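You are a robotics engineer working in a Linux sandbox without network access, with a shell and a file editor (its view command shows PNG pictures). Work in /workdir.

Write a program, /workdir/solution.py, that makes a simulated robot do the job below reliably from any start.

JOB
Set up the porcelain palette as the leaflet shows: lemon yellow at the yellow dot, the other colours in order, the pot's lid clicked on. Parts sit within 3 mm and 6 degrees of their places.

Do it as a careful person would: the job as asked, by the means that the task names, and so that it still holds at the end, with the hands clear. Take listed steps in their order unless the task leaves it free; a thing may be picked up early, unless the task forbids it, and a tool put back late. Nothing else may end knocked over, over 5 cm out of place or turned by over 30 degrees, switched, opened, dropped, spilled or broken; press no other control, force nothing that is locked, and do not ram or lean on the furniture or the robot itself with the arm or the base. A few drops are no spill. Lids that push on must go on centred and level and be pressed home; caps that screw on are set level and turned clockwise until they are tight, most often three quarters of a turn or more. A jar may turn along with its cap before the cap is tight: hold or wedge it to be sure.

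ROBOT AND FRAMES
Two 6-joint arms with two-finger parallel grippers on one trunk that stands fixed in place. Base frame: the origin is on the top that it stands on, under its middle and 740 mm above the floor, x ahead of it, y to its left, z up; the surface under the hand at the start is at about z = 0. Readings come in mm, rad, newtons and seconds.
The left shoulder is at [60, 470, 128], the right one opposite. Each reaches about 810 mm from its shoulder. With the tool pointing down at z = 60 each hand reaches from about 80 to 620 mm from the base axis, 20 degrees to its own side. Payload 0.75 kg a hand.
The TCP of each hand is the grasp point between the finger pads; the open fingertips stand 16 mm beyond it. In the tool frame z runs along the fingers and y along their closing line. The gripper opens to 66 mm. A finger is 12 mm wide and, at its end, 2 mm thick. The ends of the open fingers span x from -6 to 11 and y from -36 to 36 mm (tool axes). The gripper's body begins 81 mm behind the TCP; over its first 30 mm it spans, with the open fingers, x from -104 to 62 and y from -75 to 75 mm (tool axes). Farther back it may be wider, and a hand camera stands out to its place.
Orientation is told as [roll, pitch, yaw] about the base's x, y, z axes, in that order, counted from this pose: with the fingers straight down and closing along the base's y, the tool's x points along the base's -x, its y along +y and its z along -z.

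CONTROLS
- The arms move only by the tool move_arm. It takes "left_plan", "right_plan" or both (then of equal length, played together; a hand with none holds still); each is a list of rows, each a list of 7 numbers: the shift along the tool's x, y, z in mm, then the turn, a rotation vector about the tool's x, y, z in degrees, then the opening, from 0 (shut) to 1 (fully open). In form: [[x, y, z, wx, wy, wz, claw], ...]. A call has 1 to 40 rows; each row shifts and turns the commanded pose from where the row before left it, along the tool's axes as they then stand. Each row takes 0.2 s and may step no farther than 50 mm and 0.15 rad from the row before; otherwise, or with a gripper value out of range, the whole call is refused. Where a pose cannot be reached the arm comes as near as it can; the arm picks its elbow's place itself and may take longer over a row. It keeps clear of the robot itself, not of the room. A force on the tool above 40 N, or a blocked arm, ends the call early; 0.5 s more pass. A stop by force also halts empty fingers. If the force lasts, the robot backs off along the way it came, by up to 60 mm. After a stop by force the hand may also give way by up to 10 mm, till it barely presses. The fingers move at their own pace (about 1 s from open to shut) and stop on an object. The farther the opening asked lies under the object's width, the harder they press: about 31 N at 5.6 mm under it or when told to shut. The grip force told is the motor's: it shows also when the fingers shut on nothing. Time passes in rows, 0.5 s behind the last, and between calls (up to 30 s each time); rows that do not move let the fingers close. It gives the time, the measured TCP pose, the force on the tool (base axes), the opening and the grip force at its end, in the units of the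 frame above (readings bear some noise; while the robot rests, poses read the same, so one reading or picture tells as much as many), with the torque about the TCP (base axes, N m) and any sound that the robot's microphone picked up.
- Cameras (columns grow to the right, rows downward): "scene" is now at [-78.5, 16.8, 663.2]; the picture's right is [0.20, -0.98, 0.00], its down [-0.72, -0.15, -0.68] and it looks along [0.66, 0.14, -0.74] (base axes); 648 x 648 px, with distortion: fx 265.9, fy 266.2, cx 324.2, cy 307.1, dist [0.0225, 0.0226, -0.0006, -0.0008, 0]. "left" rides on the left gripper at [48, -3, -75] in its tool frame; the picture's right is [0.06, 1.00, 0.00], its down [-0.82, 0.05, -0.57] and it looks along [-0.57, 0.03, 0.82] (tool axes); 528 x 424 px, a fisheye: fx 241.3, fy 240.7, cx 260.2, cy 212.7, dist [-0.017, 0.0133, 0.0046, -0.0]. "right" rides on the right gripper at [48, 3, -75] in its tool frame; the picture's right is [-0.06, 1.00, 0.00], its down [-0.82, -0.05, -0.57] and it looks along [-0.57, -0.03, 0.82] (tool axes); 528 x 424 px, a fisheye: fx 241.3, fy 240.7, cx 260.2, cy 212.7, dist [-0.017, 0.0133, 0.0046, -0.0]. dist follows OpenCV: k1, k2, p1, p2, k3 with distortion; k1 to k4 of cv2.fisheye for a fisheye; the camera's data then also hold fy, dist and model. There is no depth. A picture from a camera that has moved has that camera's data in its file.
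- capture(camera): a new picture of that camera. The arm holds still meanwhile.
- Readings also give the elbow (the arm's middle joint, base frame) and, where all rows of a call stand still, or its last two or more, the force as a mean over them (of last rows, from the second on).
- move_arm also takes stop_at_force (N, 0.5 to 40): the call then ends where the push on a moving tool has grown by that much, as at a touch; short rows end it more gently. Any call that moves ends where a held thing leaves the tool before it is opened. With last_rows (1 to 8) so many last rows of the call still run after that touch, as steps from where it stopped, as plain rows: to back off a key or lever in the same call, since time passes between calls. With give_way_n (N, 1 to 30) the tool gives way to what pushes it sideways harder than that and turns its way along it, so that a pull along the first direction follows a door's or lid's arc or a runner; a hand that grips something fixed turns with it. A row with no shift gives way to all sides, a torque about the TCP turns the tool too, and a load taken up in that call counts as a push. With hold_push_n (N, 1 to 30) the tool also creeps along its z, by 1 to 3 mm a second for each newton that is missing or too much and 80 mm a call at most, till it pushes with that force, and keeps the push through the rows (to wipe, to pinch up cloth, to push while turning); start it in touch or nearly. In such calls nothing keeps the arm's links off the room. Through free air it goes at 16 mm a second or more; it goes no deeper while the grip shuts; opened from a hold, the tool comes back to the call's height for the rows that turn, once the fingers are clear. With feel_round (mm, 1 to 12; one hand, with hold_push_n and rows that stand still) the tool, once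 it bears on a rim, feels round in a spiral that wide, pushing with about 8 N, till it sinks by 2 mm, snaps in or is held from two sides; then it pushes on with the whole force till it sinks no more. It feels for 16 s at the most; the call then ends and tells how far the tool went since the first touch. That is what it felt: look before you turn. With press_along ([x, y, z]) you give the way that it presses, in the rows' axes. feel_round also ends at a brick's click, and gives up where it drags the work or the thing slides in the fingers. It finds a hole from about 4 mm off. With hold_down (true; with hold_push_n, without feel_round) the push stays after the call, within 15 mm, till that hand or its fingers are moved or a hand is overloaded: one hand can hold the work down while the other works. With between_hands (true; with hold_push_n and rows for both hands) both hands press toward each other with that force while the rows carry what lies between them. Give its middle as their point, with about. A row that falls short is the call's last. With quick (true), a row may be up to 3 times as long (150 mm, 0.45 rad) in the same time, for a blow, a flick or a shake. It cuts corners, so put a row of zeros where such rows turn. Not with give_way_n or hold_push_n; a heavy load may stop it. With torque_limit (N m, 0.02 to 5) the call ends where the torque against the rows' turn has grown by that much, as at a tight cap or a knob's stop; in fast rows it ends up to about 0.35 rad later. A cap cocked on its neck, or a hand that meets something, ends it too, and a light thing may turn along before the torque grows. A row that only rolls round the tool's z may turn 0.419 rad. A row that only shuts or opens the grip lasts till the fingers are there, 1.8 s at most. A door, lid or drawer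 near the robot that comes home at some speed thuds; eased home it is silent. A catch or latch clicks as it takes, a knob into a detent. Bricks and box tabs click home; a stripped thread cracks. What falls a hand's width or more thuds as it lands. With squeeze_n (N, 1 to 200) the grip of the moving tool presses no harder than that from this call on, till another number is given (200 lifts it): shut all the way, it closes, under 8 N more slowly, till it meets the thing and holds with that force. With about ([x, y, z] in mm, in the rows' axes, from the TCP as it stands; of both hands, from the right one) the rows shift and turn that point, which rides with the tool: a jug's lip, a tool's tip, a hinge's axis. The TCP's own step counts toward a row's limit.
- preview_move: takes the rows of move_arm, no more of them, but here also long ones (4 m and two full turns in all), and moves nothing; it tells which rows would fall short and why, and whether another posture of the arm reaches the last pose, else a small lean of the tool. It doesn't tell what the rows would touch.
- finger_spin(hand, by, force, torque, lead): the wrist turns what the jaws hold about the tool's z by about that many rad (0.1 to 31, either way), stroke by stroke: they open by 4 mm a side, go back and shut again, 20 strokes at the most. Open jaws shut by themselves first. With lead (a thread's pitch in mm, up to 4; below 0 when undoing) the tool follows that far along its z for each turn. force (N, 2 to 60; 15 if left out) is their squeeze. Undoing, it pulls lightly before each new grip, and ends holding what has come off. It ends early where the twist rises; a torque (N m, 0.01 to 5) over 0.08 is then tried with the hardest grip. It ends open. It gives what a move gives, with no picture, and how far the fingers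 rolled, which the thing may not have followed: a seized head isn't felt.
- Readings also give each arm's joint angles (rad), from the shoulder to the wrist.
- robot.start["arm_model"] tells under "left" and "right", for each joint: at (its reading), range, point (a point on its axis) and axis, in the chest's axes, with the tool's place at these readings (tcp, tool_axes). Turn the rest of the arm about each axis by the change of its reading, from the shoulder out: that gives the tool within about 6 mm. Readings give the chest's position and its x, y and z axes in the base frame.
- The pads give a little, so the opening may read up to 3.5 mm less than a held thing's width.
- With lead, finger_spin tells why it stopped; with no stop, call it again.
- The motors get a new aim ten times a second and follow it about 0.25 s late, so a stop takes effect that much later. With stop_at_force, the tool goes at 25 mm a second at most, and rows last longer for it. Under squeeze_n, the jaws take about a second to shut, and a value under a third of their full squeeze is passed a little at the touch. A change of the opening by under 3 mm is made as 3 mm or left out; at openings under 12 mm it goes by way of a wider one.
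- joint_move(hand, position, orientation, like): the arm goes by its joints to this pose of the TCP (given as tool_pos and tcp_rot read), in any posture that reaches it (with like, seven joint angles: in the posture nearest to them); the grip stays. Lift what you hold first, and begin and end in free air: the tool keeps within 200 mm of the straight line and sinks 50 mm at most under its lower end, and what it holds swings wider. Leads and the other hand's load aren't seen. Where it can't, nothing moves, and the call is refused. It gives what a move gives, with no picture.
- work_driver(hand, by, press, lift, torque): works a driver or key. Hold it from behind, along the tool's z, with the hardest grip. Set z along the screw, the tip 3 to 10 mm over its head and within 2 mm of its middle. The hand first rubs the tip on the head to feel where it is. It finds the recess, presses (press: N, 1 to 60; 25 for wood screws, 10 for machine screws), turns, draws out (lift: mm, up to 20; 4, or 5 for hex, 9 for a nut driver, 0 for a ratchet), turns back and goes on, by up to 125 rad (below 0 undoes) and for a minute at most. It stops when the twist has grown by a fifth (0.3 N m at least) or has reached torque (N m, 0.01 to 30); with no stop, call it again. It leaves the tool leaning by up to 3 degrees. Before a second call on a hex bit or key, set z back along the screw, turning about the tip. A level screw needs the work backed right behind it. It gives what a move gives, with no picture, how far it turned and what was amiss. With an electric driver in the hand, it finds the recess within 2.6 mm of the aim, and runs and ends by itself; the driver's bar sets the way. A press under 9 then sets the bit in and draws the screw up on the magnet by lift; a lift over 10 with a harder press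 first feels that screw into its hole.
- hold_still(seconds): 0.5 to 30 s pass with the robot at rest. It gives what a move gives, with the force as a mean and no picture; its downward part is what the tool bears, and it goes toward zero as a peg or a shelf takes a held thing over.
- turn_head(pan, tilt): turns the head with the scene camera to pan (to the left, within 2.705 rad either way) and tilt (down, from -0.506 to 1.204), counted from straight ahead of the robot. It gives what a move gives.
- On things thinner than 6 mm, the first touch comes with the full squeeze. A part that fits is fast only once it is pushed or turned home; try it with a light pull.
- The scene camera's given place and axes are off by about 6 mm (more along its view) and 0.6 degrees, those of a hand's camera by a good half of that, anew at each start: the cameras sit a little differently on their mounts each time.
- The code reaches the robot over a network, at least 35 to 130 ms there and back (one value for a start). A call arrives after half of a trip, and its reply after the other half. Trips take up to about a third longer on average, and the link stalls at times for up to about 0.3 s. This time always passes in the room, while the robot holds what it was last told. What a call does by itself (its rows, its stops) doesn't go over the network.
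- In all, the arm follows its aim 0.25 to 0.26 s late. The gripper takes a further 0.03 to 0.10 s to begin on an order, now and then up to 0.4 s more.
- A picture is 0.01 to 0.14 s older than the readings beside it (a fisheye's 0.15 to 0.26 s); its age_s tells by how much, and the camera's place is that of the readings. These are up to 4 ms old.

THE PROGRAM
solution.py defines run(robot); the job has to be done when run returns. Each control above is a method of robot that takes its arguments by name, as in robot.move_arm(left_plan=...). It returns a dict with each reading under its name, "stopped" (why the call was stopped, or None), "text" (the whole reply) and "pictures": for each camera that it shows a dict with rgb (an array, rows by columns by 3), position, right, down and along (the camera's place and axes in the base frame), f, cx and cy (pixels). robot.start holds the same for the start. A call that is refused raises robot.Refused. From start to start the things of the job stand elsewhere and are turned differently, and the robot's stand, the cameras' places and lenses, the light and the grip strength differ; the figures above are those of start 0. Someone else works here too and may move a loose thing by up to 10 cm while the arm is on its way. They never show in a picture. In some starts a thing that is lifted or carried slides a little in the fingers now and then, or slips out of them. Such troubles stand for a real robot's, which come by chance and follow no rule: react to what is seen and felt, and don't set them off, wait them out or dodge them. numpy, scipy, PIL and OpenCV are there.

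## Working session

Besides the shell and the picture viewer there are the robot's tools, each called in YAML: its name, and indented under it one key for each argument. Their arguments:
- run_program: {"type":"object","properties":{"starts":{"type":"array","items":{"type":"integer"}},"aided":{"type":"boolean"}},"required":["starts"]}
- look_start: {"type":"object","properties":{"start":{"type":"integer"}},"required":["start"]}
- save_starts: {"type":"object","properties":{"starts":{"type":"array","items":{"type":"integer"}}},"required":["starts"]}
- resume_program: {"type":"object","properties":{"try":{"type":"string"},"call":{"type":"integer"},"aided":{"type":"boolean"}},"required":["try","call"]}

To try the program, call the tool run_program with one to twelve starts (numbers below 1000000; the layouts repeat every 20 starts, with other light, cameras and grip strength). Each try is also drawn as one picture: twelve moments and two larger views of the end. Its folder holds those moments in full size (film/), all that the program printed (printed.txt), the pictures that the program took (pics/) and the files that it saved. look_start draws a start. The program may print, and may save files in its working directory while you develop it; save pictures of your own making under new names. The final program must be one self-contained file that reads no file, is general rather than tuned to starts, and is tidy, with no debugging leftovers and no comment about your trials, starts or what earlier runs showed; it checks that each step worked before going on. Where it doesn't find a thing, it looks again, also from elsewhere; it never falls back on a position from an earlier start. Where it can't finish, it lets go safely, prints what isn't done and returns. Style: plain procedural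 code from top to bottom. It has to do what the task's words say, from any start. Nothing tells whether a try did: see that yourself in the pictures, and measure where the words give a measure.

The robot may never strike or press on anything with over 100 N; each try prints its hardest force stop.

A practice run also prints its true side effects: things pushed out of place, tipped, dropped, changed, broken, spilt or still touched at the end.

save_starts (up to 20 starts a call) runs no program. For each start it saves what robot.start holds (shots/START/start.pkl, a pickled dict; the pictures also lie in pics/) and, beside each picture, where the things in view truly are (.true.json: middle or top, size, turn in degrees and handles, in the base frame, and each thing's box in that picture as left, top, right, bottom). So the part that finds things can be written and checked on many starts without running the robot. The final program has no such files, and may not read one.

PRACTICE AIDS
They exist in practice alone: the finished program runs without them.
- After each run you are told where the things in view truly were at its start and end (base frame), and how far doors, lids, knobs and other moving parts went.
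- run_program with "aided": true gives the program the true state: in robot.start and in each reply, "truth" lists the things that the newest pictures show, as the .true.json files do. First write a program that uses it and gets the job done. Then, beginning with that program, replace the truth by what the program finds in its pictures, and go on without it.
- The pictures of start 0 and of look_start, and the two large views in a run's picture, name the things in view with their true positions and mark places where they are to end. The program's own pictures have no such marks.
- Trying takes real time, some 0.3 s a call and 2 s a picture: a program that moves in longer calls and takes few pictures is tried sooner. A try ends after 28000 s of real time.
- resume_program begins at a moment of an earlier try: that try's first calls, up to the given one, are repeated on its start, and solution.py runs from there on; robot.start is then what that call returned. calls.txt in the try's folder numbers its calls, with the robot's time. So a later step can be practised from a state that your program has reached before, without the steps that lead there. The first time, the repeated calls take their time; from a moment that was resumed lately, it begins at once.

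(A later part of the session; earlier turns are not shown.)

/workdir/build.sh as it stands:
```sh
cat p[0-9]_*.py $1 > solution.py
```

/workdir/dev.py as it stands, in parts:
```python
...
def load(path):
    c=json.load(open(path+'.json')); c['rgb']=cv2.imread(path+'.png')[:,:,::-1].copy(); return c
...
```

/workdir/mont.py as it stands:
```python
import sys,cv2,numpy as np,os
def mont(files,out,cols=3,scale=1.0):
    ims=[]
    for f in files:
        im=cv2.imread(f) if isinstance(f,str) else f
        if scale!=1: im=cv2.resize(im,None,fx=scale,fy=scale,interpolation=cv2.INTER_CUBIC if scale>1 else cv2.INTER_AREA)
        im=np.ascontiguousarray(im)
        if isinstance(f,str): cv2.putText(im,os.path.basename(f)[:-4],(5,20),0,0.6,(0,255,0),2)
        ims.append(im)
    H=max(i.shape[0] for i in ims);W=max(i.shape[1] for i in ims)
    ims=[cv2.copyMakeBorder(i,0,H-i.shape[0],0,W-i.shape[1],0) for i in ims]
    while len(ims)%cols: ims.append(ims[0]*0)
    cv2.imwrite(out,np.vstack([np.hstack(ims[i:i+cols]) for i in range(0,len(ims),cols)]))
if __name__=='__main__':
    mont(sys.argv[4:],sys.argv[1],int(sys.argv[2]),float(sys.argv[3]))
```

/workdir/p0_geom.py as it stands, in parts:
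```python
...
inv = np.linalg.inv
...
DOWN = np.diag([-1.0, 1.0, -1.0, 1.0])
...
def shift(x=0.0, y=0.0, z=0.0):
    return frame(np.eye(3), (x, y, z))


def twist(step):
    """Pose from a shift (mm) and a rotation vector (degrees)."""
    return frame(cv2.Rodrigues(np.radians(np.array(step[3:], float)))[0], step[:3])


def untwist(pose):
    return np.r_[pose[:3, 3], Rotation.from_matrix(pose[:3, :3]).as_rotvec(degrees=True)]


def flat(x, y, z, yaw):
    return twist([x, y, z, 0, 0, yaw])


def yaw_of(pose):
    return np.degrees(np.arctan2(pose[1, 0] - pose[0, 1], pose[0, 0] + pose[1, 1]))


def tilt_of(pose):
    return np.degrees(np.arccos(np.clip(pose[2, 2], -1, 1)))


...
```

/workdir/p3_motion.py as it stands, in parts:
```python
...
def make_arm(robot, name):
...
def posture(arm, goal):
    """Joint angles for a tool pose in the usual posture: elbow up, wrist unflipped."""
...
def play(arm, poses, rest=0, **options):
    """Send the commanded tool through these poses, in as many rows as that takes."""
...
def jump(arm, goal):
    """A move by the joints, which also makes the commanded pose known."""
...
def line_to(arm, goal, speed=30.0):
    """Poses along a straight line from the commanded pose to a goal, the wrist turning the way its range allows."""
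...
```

```bash
cd /workdir && cat p2_models.py p3_motion.py exp.py dev.py
```

```text
# ---------------------------------------------------------------- shapes

FLOOR, RIB_TOP, TRAY = 8.8, 14.0, 4.0
POCKET_RADIUS, CORNER = 75.8, 101.9
SLOPE = np.tan(np.radians(15))


def well_corners(inset=0.0):
    """Outline of a paint well, anticlockwise; its wide end lies toward +y."""
    end = 25.0 - inset
    middle = 18.1 - inset / np.cos(np.radians(15))
    narrow, wide = middle - end * SLOPE, middle + end * SLOPE
    return np.array([(narrow, -end), (wide, end), (-wide, end), (-narrow, -end)])


def loop_edge(corners, z, outward, spacing, trim):
    """Edge samples round an anticlockwise polygon."""
    sides = []
    for start, end in zip(corners, np.roll(corners, -1, 0)):
        start, end = (start, end)[::outward]
        sides.append(line_edge([*start, z], [*end, z], int((norm(end - start) - 2 * trim) / spacing) + 1, trim))
    return np.vstack(sides)


def rib_outline():
    """Both sides of all the palette's blue ribs, at their top."""
    edges = []
    for apothem, outward in ((46.8, -1), (50.1, 1), (101.5, -1), (104.7, 1)):
        corners = unit(15 + 30 * np.arange(12)).T * apothem / np.cos(np.radians(15))
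        edges.append(loop_edge(corners, RIB_TOP, outward, 4.5, 5))
    for angle in range(15, 360, 30):
        spoke = np.vstack([line_edge([56, -1.6, RIB_TOP], [98, -1.6, RIB_TOP], 9),
                           line_edge([98, 1.6, RIB_TOP], [56, 1.6, RIB_TOP], 9)])
        edges.append(move_edges(flat(0, 0, 0, angle), spoke))
    edges += [ring_edge((0, 0), 25.65, RIB_TOP, 32, -1), ring_edge((0, 0), 28.9, RIB_TOP, 32, 1)]
    for x in (-CORNER, CORNER):
        for y in (-CORNER, CORNER):
            edges += [ring_edge((x, y), 22.6, RIB_TOP, 28, -1), ring_edge((x, y), 25.65, RIB_TOP, 28, 1)]
    return np.vstack(edges)


def move_edges(pose, edges):
    return np.c_[carry(pose, edges[:, :3]), edges[:, 3:6] @ pose[:3, :3].T]


RIBS = rib_outline()
PLATE = loop_edge(129.0 * np.array([(1, -1), (1, 1), (-1, 1), (-1, -1)]), FLOOR, -1, 8, 25)
WELL_OUTSIDE = loop_edge(well_corners(), 20, -1, 3.5, 3)
WELL_INSIDE = loop_edge(well_corners(2.1), 20, 1, 3.5, 3)


def palette_edges(eye):
    ribs = RIBS.copy()
    ribs[facing(ribs, eye), 2] = FLOOR
    return np.vstack([ribs, PLATE[facing(PLATE, eye)]])


def well_edges(eye):
    inside = WELL_INSIDE.copy()
    inside[~facing(inside, eye), 2] -= 3.3
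    return np.vstack([WELL_OUTSIDE, inside])


def finger_outline(opening, side):
    """One finger's silhouette in the tool's frame, from its knuckle over its tip and back along its pad."""
    points = np.array([(21, 90, -25), (18.9, 10.6, -25), (8.1, 1, 16.3), (8.1, 0, 16.3), (-1.7, 0, 16.3),
                       (-14, 0, -57), (-19, 0, -90), (21, 90, -90)])
    return (points + (0, opening / 2 + 0.7, 0)) * (1, side, 1)


def finger_edges(opening):
    edges = []
    for side in (-1, 1):
        points = finger_outline(opening, side)
        for first, count, trim in ((1, 14, 4), (3, 4, 2.5), (4, 16, 5)):
            edges.append(line_edge(*points[first:first + 2][::side], count, trim))
    return np.vstack(edges)


def blank(view, free, outline, margin):
    """Take a closed outline, given in the camera's frame, out of a mask of free pixels."""
    dense = np.linspace(outline, np.roll(outline, -1, 0), 8, endpoint=False).transpose(1, 0, 2).reshape(-1, 3)
    polygon = np.rint(np.clip(project(view, dense), -2000, 2000)).astype(np.int32)
    cover = np.zeros(free.shape, np.uint8)
    cv2.fillPoly(cover, [polygon], 1)
    cv2.polylines(cover, [polygon], True, 1, 2 * margin + 1)
    return free & (cover == 0)


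# ---------------------------------------------------------------- arms

JOINTS = [0, 1, 3, 4, 5, 6]
FULL_OPENING = 66.0
DITHER = np.array([0.006, 0.020, 0.012, 0.005, 0.007, 0.008])


def make_arm(robot, name):
    model = robot.start["arm_model"][name]
    chest = np.array(robot.start["chest position"])
    axes = np.array(model["axis"])[JOINTS]
    arm = dict(robot=robot, name=name, at=np.array(model["at"])[JOINTS], range=np.array(model["range"])[JOINTS],
               axis=axes / norm(axes, axis=1)[:, None], point=np.array(model["point"])[JOINTS] + chest,
               home=frame(Rotation.from_matrix(np.transpose(model["tool_axes"])).as_matrix(), model["tcp"] + chest),
               sag=np.zeros(6), opening=FULL_OPENING)
    take_readings(arm, robot.start)
    arm["aim"] = arm["read"]
    return arm


def forward(arm, joints):
    """The tool's pose and its Jacobian at these joint angles."""
    pose, axes, points = np.eye(4), [], []
    for axis, point, angle in zip(arm["axis"], arm["point"], joints - arm["at"]):
        axes.append(pose[:3, :3] @ axis)
        points.append(carry(pose, point))
        rotation = cv2.Rodrigues(axis * angle)[0]
        pose = pose @ frame(rotation, point - rotation @ point)
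    pose = pose @ arm["home"]
    return pose, np.vstack([np.cross(axes, pose[:3, 3] - np.array(points)).T, np.transpose(axes)])


def solve(arm, goal, joints):
    """Joint angles for a tool pose, sought from a posture near by."""
    for _ in range(40):
        pose, jacobian = forward(arm, joints)
        turn = Rotation.from_matrix(goal[:3, :3] @ pose[:3, :3].T).as_rotvec()
        step = np.linalg.lstsq(jacobian, np.r_[goal[:3, 3] - pose[:3, 3], turn], rcond=None)[0]
        joints = joints + step * min(1.0, 0.3 / (abs(step).max() + 1e-12))
        if abs(step).max() < 1e-5:
            break
    return joints


def posture(arm, goal):
    """Joint angles for a tool pose in the usual posture: elbow up, wrist unflipped."""
    wrist = carry(goal, np.array([0, 0, -200.0])) - arm["point"][1]
    heading = np.degrees(np.arctan2(wrist[1], wrist[0]))
    roll = np.radians(wrap(yaw_of(goal @ DOWN) - heading))
    side = arm["axis"][0][2]
    return solve(arm, goal, np.array([side * np.radians(heading), 0.3, 1.4, 0.0, 1.5, -side * roll]))


def take_readings(arm, reply):
    name = arm["name"]
    turn = Rotation.from_euler("xyz", reply[name + "_tcp_rot"]).as_matrix()
    arm["read"] = frame(turn, reply[name + "_tool_pos"]) @ DOWN
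    arm["joints"] = solve(arm, arm["read"], np.array(reply[name + "_joint angles"])[JOINTS])
    arm["width"] = reply[name + "_grip_width"]
    arm["reply"] = reply


def play(arm, poses, rest=0, **options):
    """Send the commanded tool through these poses, in as many rows as that takes."""
    rows, last = [], arm["aim"]
    for pose in list(poses) + [None] * rest:
        pose = last if pose is None else pose
        step = untwist(inv(last) @ pose)
        count = int(max(1, np.ceil(max(norm(step[:3]) / 45, norm(step[3:]) / 8))))
        between = [last @ twist(step * k / count) for k in range(count + 1)]
        rows += [[*map(float, untwist(inv(a) @ b)), arm["opening"] / FULL_OPENING]
                 for a, b in zip(between, between[1:])]
        last = pose
    arm["aim"] = last
    for first in range(0, len(rows), 40):
        reply = arm["robot"].move_arm(**{arm["name"] + "_plan": rows[first:first + 40]}, **options)
        take_readings(arm, reply)
        if reply["stopped"]:
            print("stopped:", reply["stopped"], reply["text"])
            arm["aim"] = arm["read"]
            break
    return reply


def jump(arm, goal):
    """A move by the joints, which also makes the commanded pose known."""
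    turn = Rotation.from_matrix((goal @ DOWN)[:3, :3]).as_euler("xyz")
    take_readings(arm, arm["robot"].joint_move(
        hand=arm["name"], position=goal[:3, 3].tolist(), orientation=turn.tolist(),
        like=np.insert(posture(arm, goal), 2, 0).tolist()))
    arm["aim"] = goal


def sagged(arm, joints):
    """The pose to command so that the arm comes to rest at these joint angles."""
    return forward(arm, joints + arm["sag"])[0]


def line_to(arm, goal, speed=30.0):
    """Poses along a straight line from the commanded pose to a goal, the wrist turning the way its range allows."""
    first, last = solve(arm, arm["aim"], arm["joints"]), posture(arm, goal) + arm["sag"]
    start, end = arm["aim"][:3, 3], forward(arm, last)[0][:3, 3]
    turn = np.degrees(abs(last - first)[[0, 5]].sum() + abs(last - first)[3])
    count = int(max(1, np.ceil(max(norm(end - start) / speed, turn / 8))))
    return [frame(forward(arm, first + (last - first) * k)[0][:3, :3], start + (end - start) * k)
            for k in np.arange(1, count + 1) / count]


def shake(arm, joints, count=10, size=1.0):
    """A dying wobble of all joints, which leaves them in the middle of their friction."""
    return [sagged(arm, joints + DITHER * size * (-1) ** (k // 2) * (1 - k / count)) for k in range(count)] + [
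        sagged(arm, joints)]


def settle(arm, goal, within, tries=4, lead=()):
    """Bring the read pose to a goal, learning how far the joints sag."""
    joints = posture(arm, goal)
    for _ in range(tries):
        play(arm, list(lead) + shake(arm, joints), rest=1)
        lead = ()
        arm["sag"] = arm["sag"] + 0.8 * np.clip(joints - arm["joints"], -0.04, 0.04)
        miss = arm["read"][:3, 3] - goal[:3, 3]
        print("   settle", miss, untwist(inv(goal) @ arm["read"])[3:], arm["sag"] * 1e3)
        if norm(miss * (1, 1, 0.4)) < within:
            break


def set_opening(arm, opening, rest=4):
    arm["opening"] = float(np.clip(opening, 0, FULL_OPENING))
    return play(arm, [], rest=rest)


def hand_view(arm):
    """A picture from the hand, placed by the readings, with the fingers masked."""
    view = make_view(arm["robot"].capture(camera=arm["name"])["pictures"][arm["name"]])
    if "mount" in arm:
        view["pose"] = arm["read"] @ arm["mount"]
        for side in (-1, 1):
            view["free"] = blank(view, view["free"], carry(inv(arm["mount"]), finger_outline(arm["width"], side)), 4)
    return view


def calibrate_mount(arm):
    """Find where the hand's camera really sits from how the open fingers look."""
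    view = hand_view(arm)
    channel = np.minimum(view["rgb"].max(2), 110)
    edges, nominal = finger_edges(arm["width"]), inv(view["pose"]) @ arm["read"]
    grid = np.arange(-9, 9.1, 1.5)
    guesses = best_guesses(view, channel, edges, [nominal @ shift(x, y, z) for x in grid for y in grid for z in grid], 2.5, 3)
    fits = [fit_edges(view, channel, lambda eye: edges, guess, [3, 3, 3, 0.2, 0.2, 0.2], (5, 3, 2)) for guess in guesses]
    pose, hits, shown = max(fits, key=lambda fit: fit[1])
    arm["mount"] = inv(pose)
    print(arm["name"], "mount", arm["mount"][:3, 3], hits, shown)


import pickle
def locate(v,ch,model,T,span,spread,blur,step=1.5,yaws=(-4,0,4),free=None,thin=1):
    r=np.arange(-span,span+.1,step)
    G=best_guesses(v,ch,model(inv(T)[:3,3])[::thin],[T@flat(a,b,0,c) for a in r for b in r for c in yaws],blur,5,free)
    return max((fit_edges(v,ch,model,p,spread,(7,5,4,3,2,2),free) for p in G),key=lambda f:f[1])
def run(robot):
    np.set_printoptions(precision=1,suppress=True,linewidth=160)
    log=[]
    truth={t['name'].replace(' paint well',''):t for t in robot.start['truth']}
    A={h:make_arm(robot,h) for h in('left','right')}
    for h,s in(('right',-1),('left',1)):
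        jump(A[h],flat(330,s*470,260,0)@DOWN); play(A[h],[],2); calibrate_mount(A[h])
    t=truth['porcelain palette']; PAL=flat(*t['centre'][:2],0,t['yaw']+90)
    def look(arm,tag):
        v=hand_view(arm); log.append((tag,arm['name'],arm['read'],arm['mount'],arm['width'],np.clip(v['rgb'],0,255).astype(np.uint8))); return v
    arm=A['left']
    for name,k in(('lemon yellow',0),('orange',2),('rose',4),('slate grey',10)):
        t=truth[name]; W=flat(*t['centre'][:2],4,t['yaw']); seat=flat(*(unit(180-30*k)*POCKET_RADIUS),FLOOR,90-30*k)
        gr=min((flat(0,0,23,f)@DOWN@shift(-3) for f in(0,180)),key=lambda g:max(abs(posture(arm,W@g)[5]),abs(posture(arm,PAL@seat@g)[5])))
        print(name)
        arm['opening']=66
        for h in(45,25):
            goal=shift(z=h)@W@gr
            settle(arm,goal,2,2,line_to(arm,goal))
            v=look(arm,'pick');T,n,m=locate(v,v['rgb'].min(2).copy(),well_edges,inv(v['pose'])@W,15 if h>30 else 3,[5,5,5,4,4,4],1.2)
            W=v['pose']@T;print('well',W[:3,3],W[:3,2]*57,yaw_of(W),n,m)
        goal=W@gr;play(arm,line_to(arm,goal,10),1);print('at',arm['read'][:3,3]-goal[:3,3])
        r=set_opening(arm,0,5);print('width',arm['width'],r['left_grip_force'])
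        play(arm,line_to(arm,shift(z=40)@goal,15),2)
        v=look(arm,'lift');T,n,m=locate(v,v['rgb'].min(2).copy(),well_edges,inv(arm['mount'])@inv(gr),3,[3,3,3,3,3,3],1.2)
        held=arm['mount']@T;print('held',untwist(gr@held),n,m,arm['width'])
        P=PAL
        for h in(35,11,11):
            goal=shift(z=h)@P@seat@inv(held)
            settle(arm,goal,2 if h>30 else .6,4,line_to(arm,goal))
            v=look(arm,'hover');T,n,m=locate(v,v['rgb'].min(2).copy(),well_edges,inv(arm['mount'])@held,1.5,[3,3,3,3,3,3],1.2)
            held=arm['mount']@T;print('held',untwist(gr@held),n,m)
            free=blank(v,v['free'],carry(T,np.c_[well_corners(-2),[20]*4]),4)
            T,n,m=locate(v,v['rgb'][...,0].copy(),palette_edges,inv(v['pose'])@P,15 if h>30 else 1.5,[5,5,5,4,4,4],2,free=free,thin=3)
            P=v['pose']@T;print('pal',P[:3,3],P[:3,2]*57,yaw_of(P),n,m,'off',untwist(inv(P@seat)@arm['read']@held))
        for h in(3,-3,-6):
            goal=shift(z=h)@P@seat@inv(held)
            r=play(arm,shake(arm,posture(arm,goal),8,.7),2);print('down',h,untwist(inv(P@seat)@arm['read']@held),r['left_wrist_force'],arm['width'])
        look(arm,'down')
        set_opening(arm,58);look(arm,'open')
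        play(arm,line_to(arm,shift(z=25)@goal,10),2);look(arm,'after')
        play(arm,line_to(arm,shift(z=50)@goal,10),2);look(arm,'after')
    arm['opening']=66
    pot=flat(396,392,0,0)
    play(arm,line_to(arm,flat(300,300,130,0)@DOWN))
    play(arm,line_to(arm,flat(380,392,110,0)@DOWN),2);look(arm,'pot')
    play(arm,line_to(arm,flat(330,470,260,0)@DOWN))
    arm=A['right']
    for p,pitch,yaw in(((418,-225,70),0,0),((418,-260,55),-35,90),((418,-300,52),-45,90),((418,-265,46),-45,90)):
        goal=flat(*p,yaw)@twist([0,0,0,0,pitch,0])@DOWN
        settle(arm,goal,3,2,line_to(arm,shift(z=30)@goal));look(arm,'lid')
    pickle.dump(log,open('log.pkl','wb'))
import json,pickle,glob,sys,os,time
from mont import mont
for f in sorted(glob.glob('/workdir/p[0-9]_*.py')): exec(compile(open(f).read(),f,'exec'))
np.set_printoptions(precision=2,suppress=True,linewidth=170)
def load(path):
    c=json.load(open(path+'.json')); c['rgb']=cv2.imread(path+'.png')[:,:,::-1].copy(); return c
def draw(v,uv,s=3,col=(0,0,255),im=None,r=5):
    if im is None: im=cv2.resize(np.clip(v['rgb'],0,255).astype(np.uint8)[:,:,::-1],None,fx=s,fy=s,interpolation=cv2.INTER_CUBIC)
    for p in uv: cv2.circle(im,tuple(np.round(((p+.5)*s-.5)*4).astype(int)),r,col,-1,cv2.LINE_AA,2)
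    return im
def geofit(items,model,g,free,reach=2,rounds=3,least=2.):
    """items: [view,channel,pose,freemask]; refines geometry g and poses."""
    from scipy.optimize import least_squares
    for _ in range(rounds):
        M=[]
        for it in items:
            v,ch,T=it[:3];eye=inv(T)[:3,3];E=model(g,eye,it);uv,n=edge_pixels(v,T,E);d,ok=seek_edges(ch,uv,n,reach,least);ok&=is_free(it[3],uv);M.append((eye,ok,uv+n*d[:,None],n))
        def r1(gg,it,m,x): return (((project(it[0],carry(it[2]@twist(x),model(gg,m[0],it)[:,:3]))-m[2])*m[3]).sum(1))[m[1]]
        X=np.zeros((len(items),6))
        for k in range(6):
            H=np.eye(len(free))*1e-3;b=np.zeros(len(free));keep=[]
            for it,m,x in zip(items,M,X):
                r=r1(g,it,m,x);w=1/(1+(r/(reach/4))**2)
                A=np.array([(r1(g,it,m,x+e*1e-3)-r)/1e-3 for e in np.eye(6)]).T
                B=np.array([(r1({**g,f:g[f]+1e-3},it,m,x)-r)/1e-3 for f in free]).T
                pri=np.diag(1/np.array(it[4],float)**2); x0=untwist(inv(it[5])@it[2]@twist(x))
                Hi=inv(A.T@(A*w[:,None])+pri);C=A.T@(B*w[:,None]);a=A.T@(w*r)+pri@x0
                H+=B.T@(B*w[:,None])-C.T@Hi@C;b+=B.T@(w*r)-C.T@Hi@a;keep.append((Hi,C,a,r))
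            dg=-np.linalg.solve(H,b)
            for f,d in zip(free,dg): g[f]+=d
            for x,(Hi,C,a,r) in zip(X,keep): x-=Hi@(a+C@dg)
        for it,x in zip(items,X): it[2]=it[2]@twist(x)
    r=np.concatenate([k[3] for k in keep])
    print({k:round(float(x),2) for k,x in g.items()},'med',np.median(abs(r)).round(3),'n',len(r),'sd',np.sqrt(np.diag(inv(H)))*.3)
```

```bash
cd /workdir && cat mont.py cal.py t8.py; ls runs runs/008_start0 runs/008_start0/pics | head -120; cat shots/0/pics/*scene.true.json | head -60
```

```text
import sys,cv2,numpy as np,os
def mont(files,out,cols=3,scale=1.0):
    ims=[]
    for f in files:
        im=cv2.imread(f) if isinstance(f,str) else f
        if scale!=1: im=cv2.resize(im,None,fx=scale,fy=scale,interpolation=cv2.INTER_CUBIC if scale>1 else cv2.INTER_AREA)
        im=np.ascontiguousarray(im)
        if isinstance(f,str): cv2.putText(im,os.path.basename(f)[:-4],(5,20),0,0.6,(0,255,0),2)
        ims.append(im)
    H=max(i.shape[0] for i in ims);W=max(i.shape[1] for i in ims)
    ims=[cv2.copyMakeBorder(i,0,H-i.shape[0],0,W-i.shape[1],0) for i in ims]
    while len(ims)%cols: ims.append(ims[0]*0)
    cv2.imwrite(out,np.vstack([np.hstack(ims[i:i+cols]) for i in range(0,len(ims),cols)]))
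if __name__=='__main__':
    mont(sys.argv[4:],sys.argv[1],int(sys.argv[2]),float(sys.argv[3]))
import numpy as np, cv2, json, pickle
from scipy.spatial.transform import Rotation as Rot
from scipy.optimize import least_squares
from scipy.ndimage import map_coordinates
np.set_printoptions(precision=2,suppress=True,linewidth=160)
def load(path):
    c=json.load(open(path+'.json')); c['rgb']=cv2.imread(path+'.png')[:,:,::-1].copy(); return c
def pose(R=np.eye(3),p=(0,0,0)):
    T=np.eye(4);T[:3,:3]=R;T[:3,3]=p;return T
def campose(c):
    R=np.array([c['right'],c['down'],c['along']]).T
    return pose(Rot.from_matrix(R).as_matrix(),c['position'])
def flat(x,y,z,deg): return pose(Rot.from_euler('z',deg,degrees=True).as_matrix(),(x,y,z))
def tw(v): return pose(Rot.from_rotvec(np.radians(v[3:6])).as_matrix(),v[:3])
def ap(T,P): return P@T[:3,:3].T+T[:3,3]
inv=np.linalg.inv
def proj(c,P):
    r=np.hypot(P[...,0],P[...,1])+1e-9; t=np.arctan2(r,P[...,2]); k=c['dist']; t2=t*t
    d=t*(1+t2*(k[0]+t2*(k[1]+t2*(k[2]+t2*k[3]))))/r
    return np.stack([c['f']*d*P[...,0]+c['cx'],c['fy']*d*P[...,1]+c['cy']],-1)
def rect(c,Tcw,z,x0,x1,y0,y1,s):
    X,Y=np.meshgrid(np.arange(x0,x1,1/s),np.arange(y1,y0,-1/s))
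    uv=proj(c,ap(Tcw,np.stack([X,Y,X*0+z],-1))).astype(np.float32)
    return cv2.remap(c['rgb'],uv[...,0],uv[...,1],cv2.INTER_CUBIC)
def seg(a,b,n,k,trim=0):
    a=np.array(a,float);b=np.array(b,float);L=np.linalg.norm(b-a);t=(b-a)/L
    s=np.linspace(trim,L-trim,k)[:,None]
    return np.hstack([a+s*t,np.tile(n,(k,1))])
def arc(cx,cy,r,sign,k):
    a=(np.arange(k)+.5)*2*np.pi/k;n=np.c_[np.cos(a),np.sin(a)]
    return np.hstack([n*r+(cx,cy),n*sign])
def u(d): return np.array([np.cos(np.radians(d)),np.sin(np.radians(d))])
def palette2d(g):
    E=[];kind=[]
    def add(e,k): E.append(e);kind.extend([k]*len(e))
    t15=np.tan(np.radians(15))
    for i in range(12):
        n=u(30*i);t=u(30*i+90)
        for j,(r,s,k) in enumerate([(g['a0'],-1,5),(g['a1'],1,4),(g['b0'],-1,9),(g['b1'],1,10)]):
            add(seg(n*r-t*r*t15,n*r+t*r*t15,n*s,k,5),j)
        n=u(30*i+15);t=u(30*i+105)
        for s in (-1,1): add(seg(n*56+t*s*g['w']/2,n*98+t*s*g['w']/2,t*s,9),4)
    add(arc(0,0,g['p0'],-1,32),5);add(arc(0,0,g['p1'],1,32),6)
    for i in range(4):
        cc=u(45+90*i)*g['cc']*2**.5
        add(arc(*cc,g['c0'],-1,28),7);add(arc(*cc,g['c1'],1,28),8)
        n=u(90*i);t=u(90*i+90)
        add(seg(n*129-t*100,n*129+t*100,-n,20),9)
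    return np.vstack(E),np.array(kind)
def palette3d(g,eye):
    E,kind=palette2d(g)
    facing=((eye[:2]-E[:,:2])*E[:,2:]).sum(1)>0
    z=np.where(facing,g['z0'],14.); z[kind==9]=g['z0']
    ok=(kind!=9)|facing
    return np.c_[E[:,:2],z],np.c_[E[:,2:],z*0],kind,ok
def normals(c,T,P,D):
    Tn=np.c_[-D[:,1],D[:,0],D[:,2]*0]
    uv=proj(c,ap(T,P)); t=proj(c,ap(T,P+.1*Tn))-uv; t/=np.linalg.norm(t,axis=1)[:,None]
    n=np.c_[t[:,1],-t[:,0]]; d=proj(c,ap(T,P+.1*D))-uv
    return uv,n*np.sign((n*d).sum(1))[:,None]
def valid(c):
    g=cv2.GaussianBlur(c['rgb'].astype(np.float32).max(2),(0,0),1.5)
    m=(g<48).astype(np.uint8); m=cv2.morphologyEx(m,cv2.MORPH_OPEN,np.ones((7,7)))
    return cv2.dilate(m,np.ones((11,11)))==0
def search(img,uv,n,L,thr):
    s=np.arange(-L-1,L+1.01,.5); t=np.c_[-n[:,1],n[:,0]]
    prof=0
    for o in (-1.5,0,1.5):
        Q=uv[:,None]+n[:,None]*s[None,:,None]+t[:,None]*o
        prof=prof+map_coordinates(img,[Q[...,1],Q[...,0]],order=1,mode='nearest')/3
    g=(prof[:,2:]-prof[:,:-2]); s=s[1:-1]
    k=g[:,1:-1].argmax(1)+1; i=np.arange(len(k)); a,b,cc=g[i,k-1],g[i,k],g[i,k+1]
    ok=(b>=a)&(b>=cc)&(b>thr)
    return s[k]+.5*.5*(a-cc)/np.minimum(a-2*b+cc,-1e-6),ok
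def inside(c,uv):
    V=c.setdefault('valid',valid(c)); H,W=V.shape
    ok=(uv[:,0]>4)&(uv[:,0]<W-5)&(uv[:,1]>4)&(uv[:,1]<H-5)
    return ok&V[np.clip(uv[:,1].astype(int),0,H-1),np.clip(uv[:,0].astype(int),0,W-1)]
def draw(c,uv,s=3,col=(0,0,255),im=None):
    if im is None: im=cv2.resize(c['rgb'][:,:,::-1],None,fx=s,fy=s,interpolation=cv2.INTER_CUBIC)
    for p in uv: cv2.circle(im,tuple(np.round(((p+.5)*s-.5)*4).astype(int)),5,col,-1,cv2.LINE_AA,2)
    return im
G={'a0': 46.77, 'a1': 50.08, 'b0': 101.53, 'b1': 104.73, 'w': 3.24, 'p0': 25.64, 'p1': 28.91, 'cc': 101.89, 'c0': 22.62, 'c1': 25.64, 'z0': 8.79}
def fitpal(c,t,Ls=(12,10,8,6,4,3,2,2)):
    img=cv2.GaussianBlur(c['rgb'][:,:,0].astype(np.float32),(0,0),.7)
    for L in Ls:
        P,D,kind,ok=palette3d(G,inv(t)[:3,3]); uv,n=normals(c,t,P,D)
        d,k=search(img,uv,n,L,3); ok&=k&inside(c,uv)
        tg=(uv+n*d[:,None])[ok]
        s=least_squares(lambda x:((proj(c,ap(t@tw(x),P[ok]))-tg)*n[ok]).sum(1),np.zeros(6),loss='cauchy',f_scale=L/5)
        t=t@tw(s.x)
    return t,(abs(s.fun)<.6).sum()
from dev import *
ims=[]
for n,x,y,w,h in[('015_left',180,180,110,110),('022_left',80,80,330,130),('024_left',180,100,270,190),('026_right',200,90,270,140)]:
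    im=cv2.imread(f'runs/003_start2/pics/{n}.png')[y:y+h,x:x+w];im=(255*(im/255.)**.75).astype(np.uint8)
    ims.append(cv2.resize(im,None,fx=3.4,fy=3.4,interpolation=cv2.INTER_CUBIC))
a=np.zeros((1100,1840,3),np.uint8)
for im,(x,y) in zip(ims,[(0,0),(400,0),(0,450),(920,450)]): a[y:y+im.shape[0],x:x+im.shape[1]]=im
cv2.imwrite('v/a.png',cv2.resize(a,None,fx=.8,fy=.8))
runs:
002_start1
003_start2
004_start0
005_start5
006_start5
007_start5
008_start0

runs/008_start0:
calls.txt
film
film.png
log.pkl
pics
printed.txt
solution.py

runs/008_start0/pics:
000_left.json
000_left.png
000_right.json
000_right.png
000_scene.json
000_scene.png
003_right.json
003_right.png
007_left.json
007_left.png
011_left.json
011_left.png
014_left.json
014_left.png
019_left.json
019_left.png
025_left.json
025_left.png
030_left.json
030_left.png
033_left.json
033_left.png
038_left.json
038_left.png
040_left.json
040_left.png
043_left.json
043_left.png
045_left.json
045_left.png
048_left.json
048_left.png
051_left.json
051_left.png
056_left.json
056_left.png
063_left.json
063_left.png
069_left.json
069_left.png
073_left.json
073_left.png
078_left.json
078_left.png
080_left.json
080_left.png
082_left.json
082_left.png
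084_left.json
084_left.png
088_left.json
088_left.png
092_left.json
092_left.png
096_left.json
096_left.png
103_left.json
103_left.png
109_left.json
109_left.png
113_left.json
113_left.png
117_left.json
117_left.png
120_left.json
120_left.png
122_left.json
122_left.png
124_left.json
124_left.png
128_left.json
128_left.png
131_left.json
131_left.png
136_left.json
136_left.png
141_left.json
141_left.png
147_left.json
147_left.png
153_left.json
153_left.png
157_left.json
157_left.png
160_left.json
160_left.png
162_left.json
162_left.png
164_left.json
164_left.png
167_left.json
167_left.png
172_right.json
172_right.png
174_right.json
174_right.png
177_right.json
177_right.png
179_right.json
179_right.png
{"time_s": 0.0, "things": [{"name": "porcelain palette", "centre": [329.0, 70.0, 7.0], "size": [258.0, 258.0, 14.0], "yaw": -90.0, "tilt": 0, "foot_top_z": [0.0, 14.0], "box": [281, 317, 383, 410]}, {"name": "lemon yellow paint well", "centre": [308.0, 392.0, 14.0], "size": [49.0, 50.0, 20.0], "yaw": -95.0, "tilt": 0, "foot_top_z": [4.0, 24.0], "box": [218, 333, 239, 352]}, {"name": "ochre paint well", "centre": [242.0, -307.0, 14.0], "size": [49.0, 50.0, 20.0], "yaw": -90.0, "tilt": 0, "foot_top_z": [4.0, 24.0], "box": [472, 400, 497, 427]}, {"name": "orange paint well", "centre": [220.0, 473.0, 14.0], "size": [49.0, 50.0, 20.0], "yaw": -85.0, "tilt": 0, "foot_top_z": [4.0, 24.0], "box": [175, 354, 198, 374]}, {"name": "scarlet paint well", "centre": [330.0, -307.0, 14.0], "size": [49.0, 50.0, 20.0], "yaw": 85.0, "tilt": 0, "foot_top_z": [4.0, 24.0], "box": [468, 369, 492, 393]}, {"name": "rose paint well", "centre": [221.0, 309.0, 14.0], "size": [49.0, 50.0, 20.0], "yaw": -90.0, "tilt": 0, "foot_top_z": [4.0, 24.0], "box": [232, 364, 253, 385]}, {"name": "violet paint well",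 "centre": [242.0, -143.0, 14.0], "size": [49.0, 50.0, 20.0], "yaw": -85.0, "tilt": 0, "foot_top_z": [4.0, 24.0], "box": [403, 387, 423, 412]}, {"name": "ultramarine paint well", "centre": [330.0, -143.0, 14.0], "size": [49.0, 50.0, 20.0], "yaw": 85.0, "tilt": 0, "foot_top_z": [4.0, 24.0], "box": [403, 358, 423, 380]}, {"name": "turquoise paint well", "centre": [309.0, 310.0, 14.0], "size": [49.0, 50.0, 20.0], "yaw": 90.0, "tilt": 0, "foot_top_z": [4.0, 24.0], "box": [241, 338, 261, 357]}, {"name": "sap green paint well", "centre": [220.0, 391.0, 14.0], "size": [49.0, 50.0, 20.0], "yaw": 95.0, "tilt": 0, "foot_top_z": [4.0, 24.0], "box": [199, 359, 221, 380]}, {"name": "burnt sienna paint well", "centre": [242.0, -225.0, 14.0], "size": [49.0, 50.0, 20.0], "yaw": 85.0, "tilt": 0, "foot_top_z": [4.0, 24.0], "box": [437, 395, 461, 421]}, {"name": "slate grey paint well", "centre": [308.0, 474.0, 14.0], "size": [49.0, 50.0, 20.0], "yaw": 90.0, "tilt": 0, "foot_top_z": [4.0, 24.0], "box": [189, 329, 209, 348]}, {"name": "lamp black paint well", "centre": [330.0, -225.0, 14.0], "size": [49.0, 50.0, 20.0], "yaw": -85.0, "tilt": 0, "foot_top_z": [4.0, 24.0], "box": [434, 364, 454, 385]}, {"name": "small mixing cup", "centre": [396.0, 474.0, 14.0], "size": [44.0, 44.0, 20.0], "yaw": -90.0, "tilt": 0, "foot_top_z": [4.0, 24.0]}, {"name": "small mixing cup", "centre": [397.0, 310.0, 14.0], "size": [44.0, 44.0, 20.0], "yaw": -90.0, "tilt": 0, "foot_top_z": [4.0, 24.0], "box": [256, 317, 271, 331]}, {"name": "small mixing cup", "centre": [418.0, -143.0, 14.0], "size": [44.0, 44.0, 20.0], "yaw": -90.0, "tilt": 0, "foot_top_z": [4.0, 24.0], "box": [404, 334, 421, 350]}]}
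```

View /workdir/start0/pics/000_scene.png

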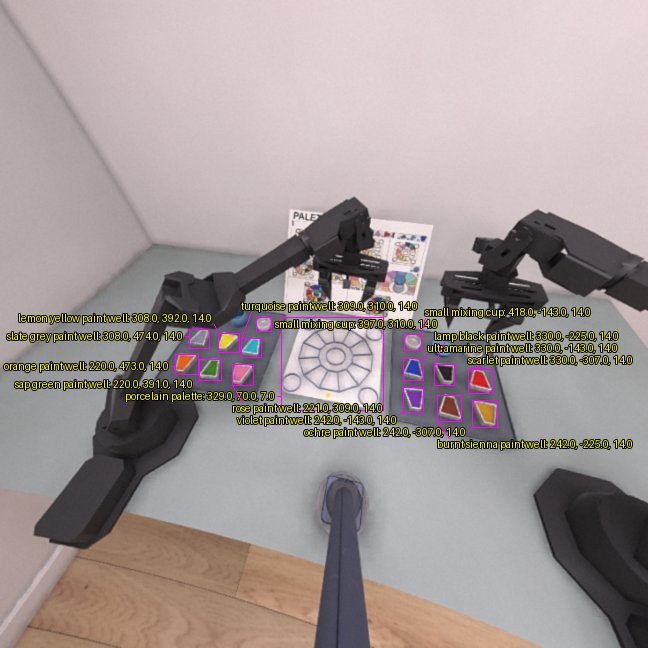

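```bash
cd /workdir && cat runs/008_start0/calls.txt | sed -n 60,80p; cat > t9.py <<'E'
from dev import *
L=pickle.load(open('runs/008_start0/log.pkl','rb'))
for i,l in enumerate(L): print(i,l[0],l[2][:3,3],l[4])
ims=[L[i][5][:,:,::-1] for i in (35,36,38,39)]
mont(ims,'v/a.png',2,1.7)
E
python3 t9.py | head -50; cat runs/008_start0/pics/160_left.json
```

```text
60 120.7 s capture
61 123.0 s move_arm
62 123.0 s capture
63 124.7 s move_arm
64 124.8 s capture
65 126.5 s move_arm
66 126.6 s capture
67 133.7 s move_arm
68 136.7 s move_arm
69 136.8 s capture
70 140.1 s move_arm
71 143.1 s move_arm
72 143.2 s capture
73 144.7 s move_arm
74 146.7 s move_arm
75 148.4 s move_arm
76 148.5 s capture
77 153.2 s move_arm
78 156.2 s move_arm
79 159.2 s move_arm
80 162.3 s move_arm
0 pick [307.1 395.4  71.6] 66.0
1 pick [309.5 391.5  52.8] 66.0
2 lift [306.7 393.   62.6] 49.3
3 hover [253.4  67.2  67.2] 49.3
4 hover [251.6  62.9  42.3] 49.3
5 hover [250.6  63.8  43. ] 49.3
6 down [251.5  65.6  34.3] 49.3
7 open [251.8  63.7  33.2] 58.1
8 after [249.8  68.1  43.5] 58.1
9 after [249.7  67.7  68.8] 58.1
10 pick [220.8 469.2  73.7] 66.0
11 pick [225.2 469.8  62. ] 66.0
12 lift [222.  471.1  94.7] 0.0
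13 hover [293.9 141.1  63.7] 0.0
14 hover [294.3 136.5  40.1] 0.0
15 hover [294.3 138.5  43.1] 0.0
16 down [294.4 141.5  31.2] 0.0
17 open [294.5 141.4  31.3] 57.5
18 after [294.7 141.2  47.4] 57.5
19 after [296.  139.5  71.1] 57.5
20 pick [220.9 308.1  76.4] 66.0
21 pick [219.8 302.8  53.5] 66.0
22 lift [217.5 304.1  61.9] 49.0
23 hover [371.1 134.8  71.4] 49.0
24 hover [366.9 131.   46.3] 49.0
25 hover [365.7 131.6  48.8] 49.0
26 down [365.4 132.3  37.4] 49.0
27 open [366.8 131.9  37.9] 58.1
28 after [365.9 133.   49. ] 58.1
29 after [367.8 130.4  72.7] 58.1
30 pick [306.7 470.5  76. ] 66.0
31 pick [309.4 471.8  54.1] 66.0
32 lift [309.3 471.1  63.7] 49.0
33 hover [296.2   0.2  64.9] 49.0
34 hover [294.6  -1.5  43.4] 49.0
35 hover [295.1  -0.3  44. ] 49.0
36 down [292.9  -1.3  36.9] 49.0
37 open [293.1  -0.8  37.1] 58.1
38 after [293.2  -1.5  52.6] 58.1
39 after [294.   -3.3  72.4] 58.1
40 pot [382.5 388.8 122.8] 66.0
41 lid [ 417.5 -225.    68.9] 66.0
42 lid [ 418.2 -260.3   55.1] 66.0
43 lid [ 417.7 -300.6   51. ] 66.0
44 lid [ 418.6 -264.5   47.3] 66.0
{"position": [249.5, 20.1, 112.0], "right": [0.4239, 0.9055, -0.0155], "down": [0.7445, -0.3387, 0.5753], "along": [0.5158, -0.2555, -0.8178], "f": 241.3, "cx": 260.2, "cy": 212.7, "fy": 240.7, "dist": [-0.017, 0.0133, 0.0046, -0.0], "model": "fisheye", "age_s": 0.215}
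```

View /workdir/v/a.png

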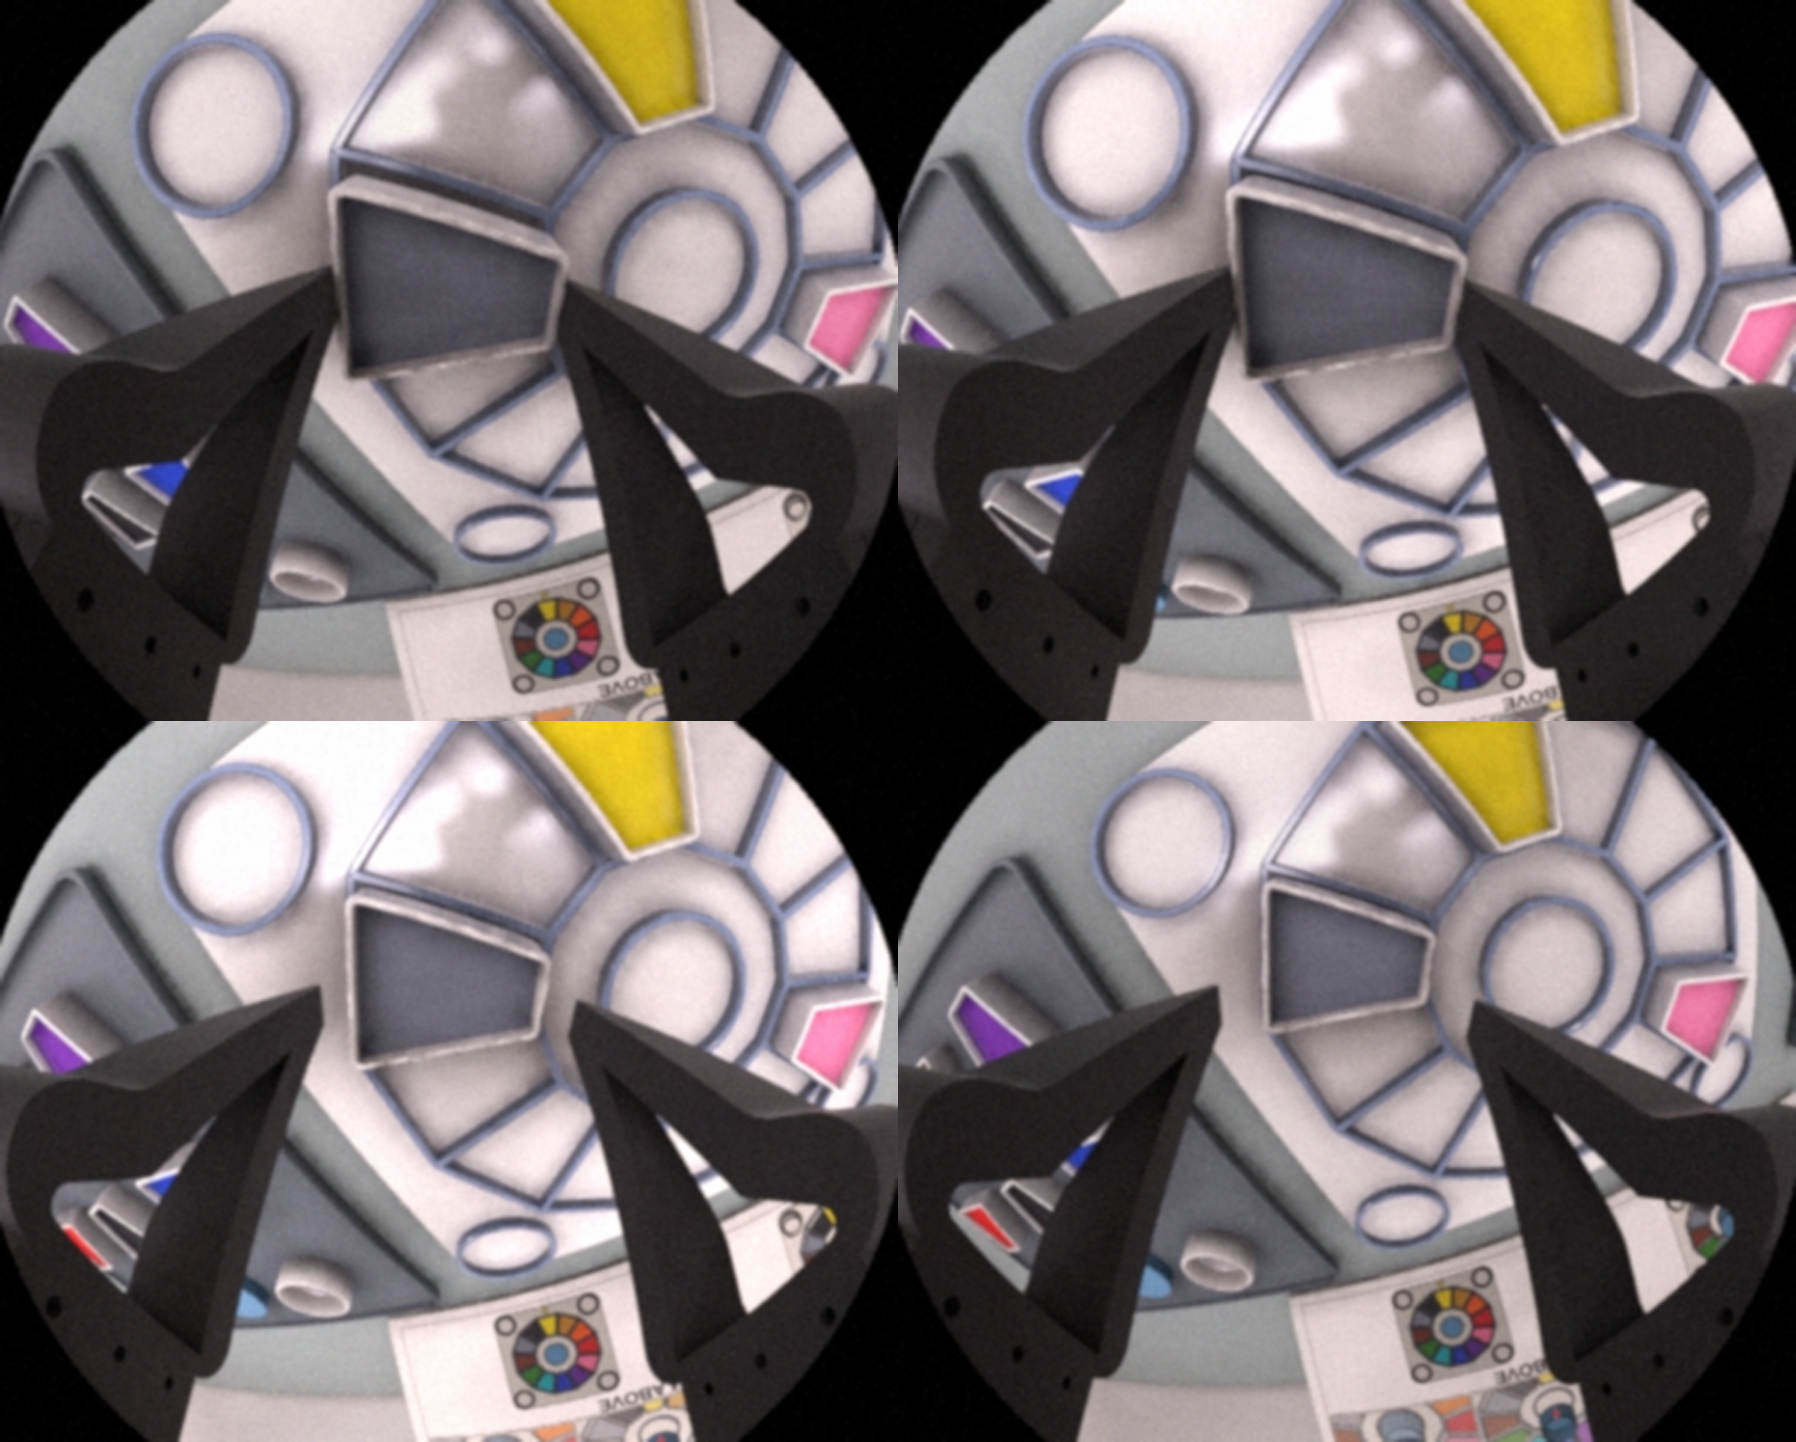

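```bash
cd /workdir && cat > t9.py <<'E'
from dev import *
class R: pass
r=R(); r.start=pickle.load(open('shots/0/start.pkl','rb'))
for h in('left','right'):
    a=make_arm(r,h); print(a['range'].T,a['at'],a['axis'],a['point'],a['home'],sep='\n')
a=make_arm(r,'left')
L=pickle.load(open('runs/008_start0/log.pkl','rb'))
for i in(0,10,11,12,20,21,30): print(i,L[i][2][:3,3],posture(a,L[i][2]),yaw_of(L[i][2]@DOWN),tilt_of(L[i][2]@DOWN))
print(posture(a,flat(220,473,27,5)@DOWN))
E
python3 t9.py; grep -n -A12 '^orange' runs/008_start0/printed.txt
```

```text
[[-3.05 -1.82  0.03 -3.05 -1.83 -3.05]
 [ 3.05  1.22  3.11  3.05  2.2   3.05]]
[0.97 0.65 0.58 0.   1.93 0.96]
[[ 0.    0.   -1.  ]
 [ 0.82  0.57  0.  ]
 [ 0.82  0.57  0.  ]
 [-0.53  0.78 -0.33]
 [ 0.82  0.57  0.  ]
 [ 0.01 -0.01  1.  ]]
[[ 59.9 470.2  80. ]
 [ 59.9 470.2 128. ]
 [190.  281.6 330.6]
 [297.  126.4 397.5]
 [350.5  48.8 431. ]
 [349.4  50.3 326.3]]
[[ -1.     0.01  -0.01 348.5 ]
 [  0.01   1.     0.01  51.7 ]
 [  0.01   0.01  -1.   231.3 ]
 [  0.     0.     0.     1.  ]]
[[-3.05 -1.82  0.03 -3.05 -1.83 -3.05]
 [ 3.05  1.22  3.11  3.05  2.2   3.05]]
[0.87 0.04 1.41 0.   1.7  0.86]
[[ 0.    0.    1.  ]
 [-0.76  0.65  0.  ]
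 [-0.76  0.65  0.  ]
 [ 0.64  0.76  0.12]
 [-0.76  0.65  0.  ]
 [-0.01 -0.01 -1.  ]]
[[  59.9 -469.8   80. ]
 [  59.9 -469.8  128. ]
 [ 106.7 -414.6  425.2]
 [ 235.3 -263.1  448.3]
 [ 299.5 -187.4  459.8]
 [ 298.5 -188.5  355.1]]
[[  -1.     -0.     -0.01  297.7 ]
 [  -0.      1.     -0.01 -189.5 ]
 [   0.01   -0.01   -1.    260.1 ]
 [   0.      0.      0.      1.  ]]
0 [307.1 395.4  71.6] [ 0.29 -0.18  2.32  0.    1.    1.78] 84.96966966579564 0.08102846168673535
10 [220.8 469.2  73.7] [ 0.01 -0.55  2.61  0.    1.07 -1.48] -84.79718071660102 0.584304221010841
11 [225.2 469.8  62. ] [ 0.02 -0.52  2.64 -0.02  0.99 -1.43] -83.71764312151636 1.9597925649490626
12 [222.  471.1  94.7] [ 0.01 -0.59  2.56 -0.02  1.16 -1.44] -83.71257168528511 0.894979883391663
20 [220.9 308.1  76.4] [ 0.79 -0.28  2.4  -0.    1.03 -0.78] -89.89679157643626 0.3085470381033643
21 [219.8 302.8  53.5] [ 0.81 -0.23  2.44 -0.01  0.92 -0.73] -88.52111990321288 0.5981846765868527
30 [306.7 470.5  76. ] [-0.   -0.22  2.35  0.    1.02 -1.58] -90.12654765366838 0.30854703810454553
[-0.02 -0.4   2.71  0.    0.84  0.07]
28:orange
29-   settle [ 0.5 -0.8  1.7] [-0.6 -0.1 -0.2] [ -2.5 -11.3  -4.4   2.2  -0.8  -2.6]
30-well [221.8 474.5   5.5] [-0.9 -1.1 57. ] -83.31295684766745 75 85
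31-   settle [ 3.4 -1.3  8.9] [-0.9 -0.5  0.4] [ -2.5   7.4  11.7  -4.4 -22.7   7.2]
32-   settle [ 3.4 -1.2  8.6] [-0.9 -0.5  0.4] [ -1.9  25.4  27.3 -10.9 -43.4  17.5]
33-well [221.7 474.4   5.2] [-1.5 -2.1 56.9] -83.20892579570992 77 85
34-at [ 3.5 -0.7 33.7]
35-width 0.0 24.2
36-held [-2.7 -1.6  1.4 -0.4  0.5 -4.4] 11 43 0.0
37-   settle [ 0.6  3.  27.5] [-0.2 -0.1  0.2] [  1.9  57.4  58.   -9.8 -75.4  23.8]
38-   settle [-5.   7.5  8.4] [-1.6 -0.   0.3] [   1.9   75.6   55.4   -9.1 -107.4   27.6]
39-   settle [-1.8  2.9  1.8] [-0.7  0.   0.2] [   2.4   80.1   53.9   -9.4 -120.1   30.7]
40-   settle [-0.9  1.1 -1.8] [-0.5  0.  -0.1] [   2.3   77.6   52.3   -9.8 -122.6   29.1]
```

```bash
cd /workdir && cat > exp.py <<'E'
def run(robot):
    np.set_printoptions(precision=2,suppress=True,linewidth=160)
    arm=make_arm(robot,'left')
    jump(arm,flat(330,470,260,0)@DOWN)
    def pv(poses):
        rows=[];last=arm['aim']
        for p in poses: rows.append([*map(float,untwist(inv(last)@p)),1.]);last=p
        return robot.preview_move(left_plan=rows)
    for yaw in(-90,90):
      for tilt in(0,-20,20):
        g=flat(220,470,27,yaw)@DOWN@twist([0,0,0,0,tilt,0])
        r=pv([shift(z=h)@g for h in(100,60,40,20,0)])
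        print(yaw,tilt,{k:v for k,v in r.items() if k!='pictures'})
    g=flat(220,470,27,-90)@DOWN
    r=play(arm,line_to(arm,shift(z=80)@g),1)
    r=play(arm,line_to(arm,g,15),1);print(r['text'])
    robot.capture(camera='scene')
E
sh build.sh exp.py
```

```text
(no output)
```

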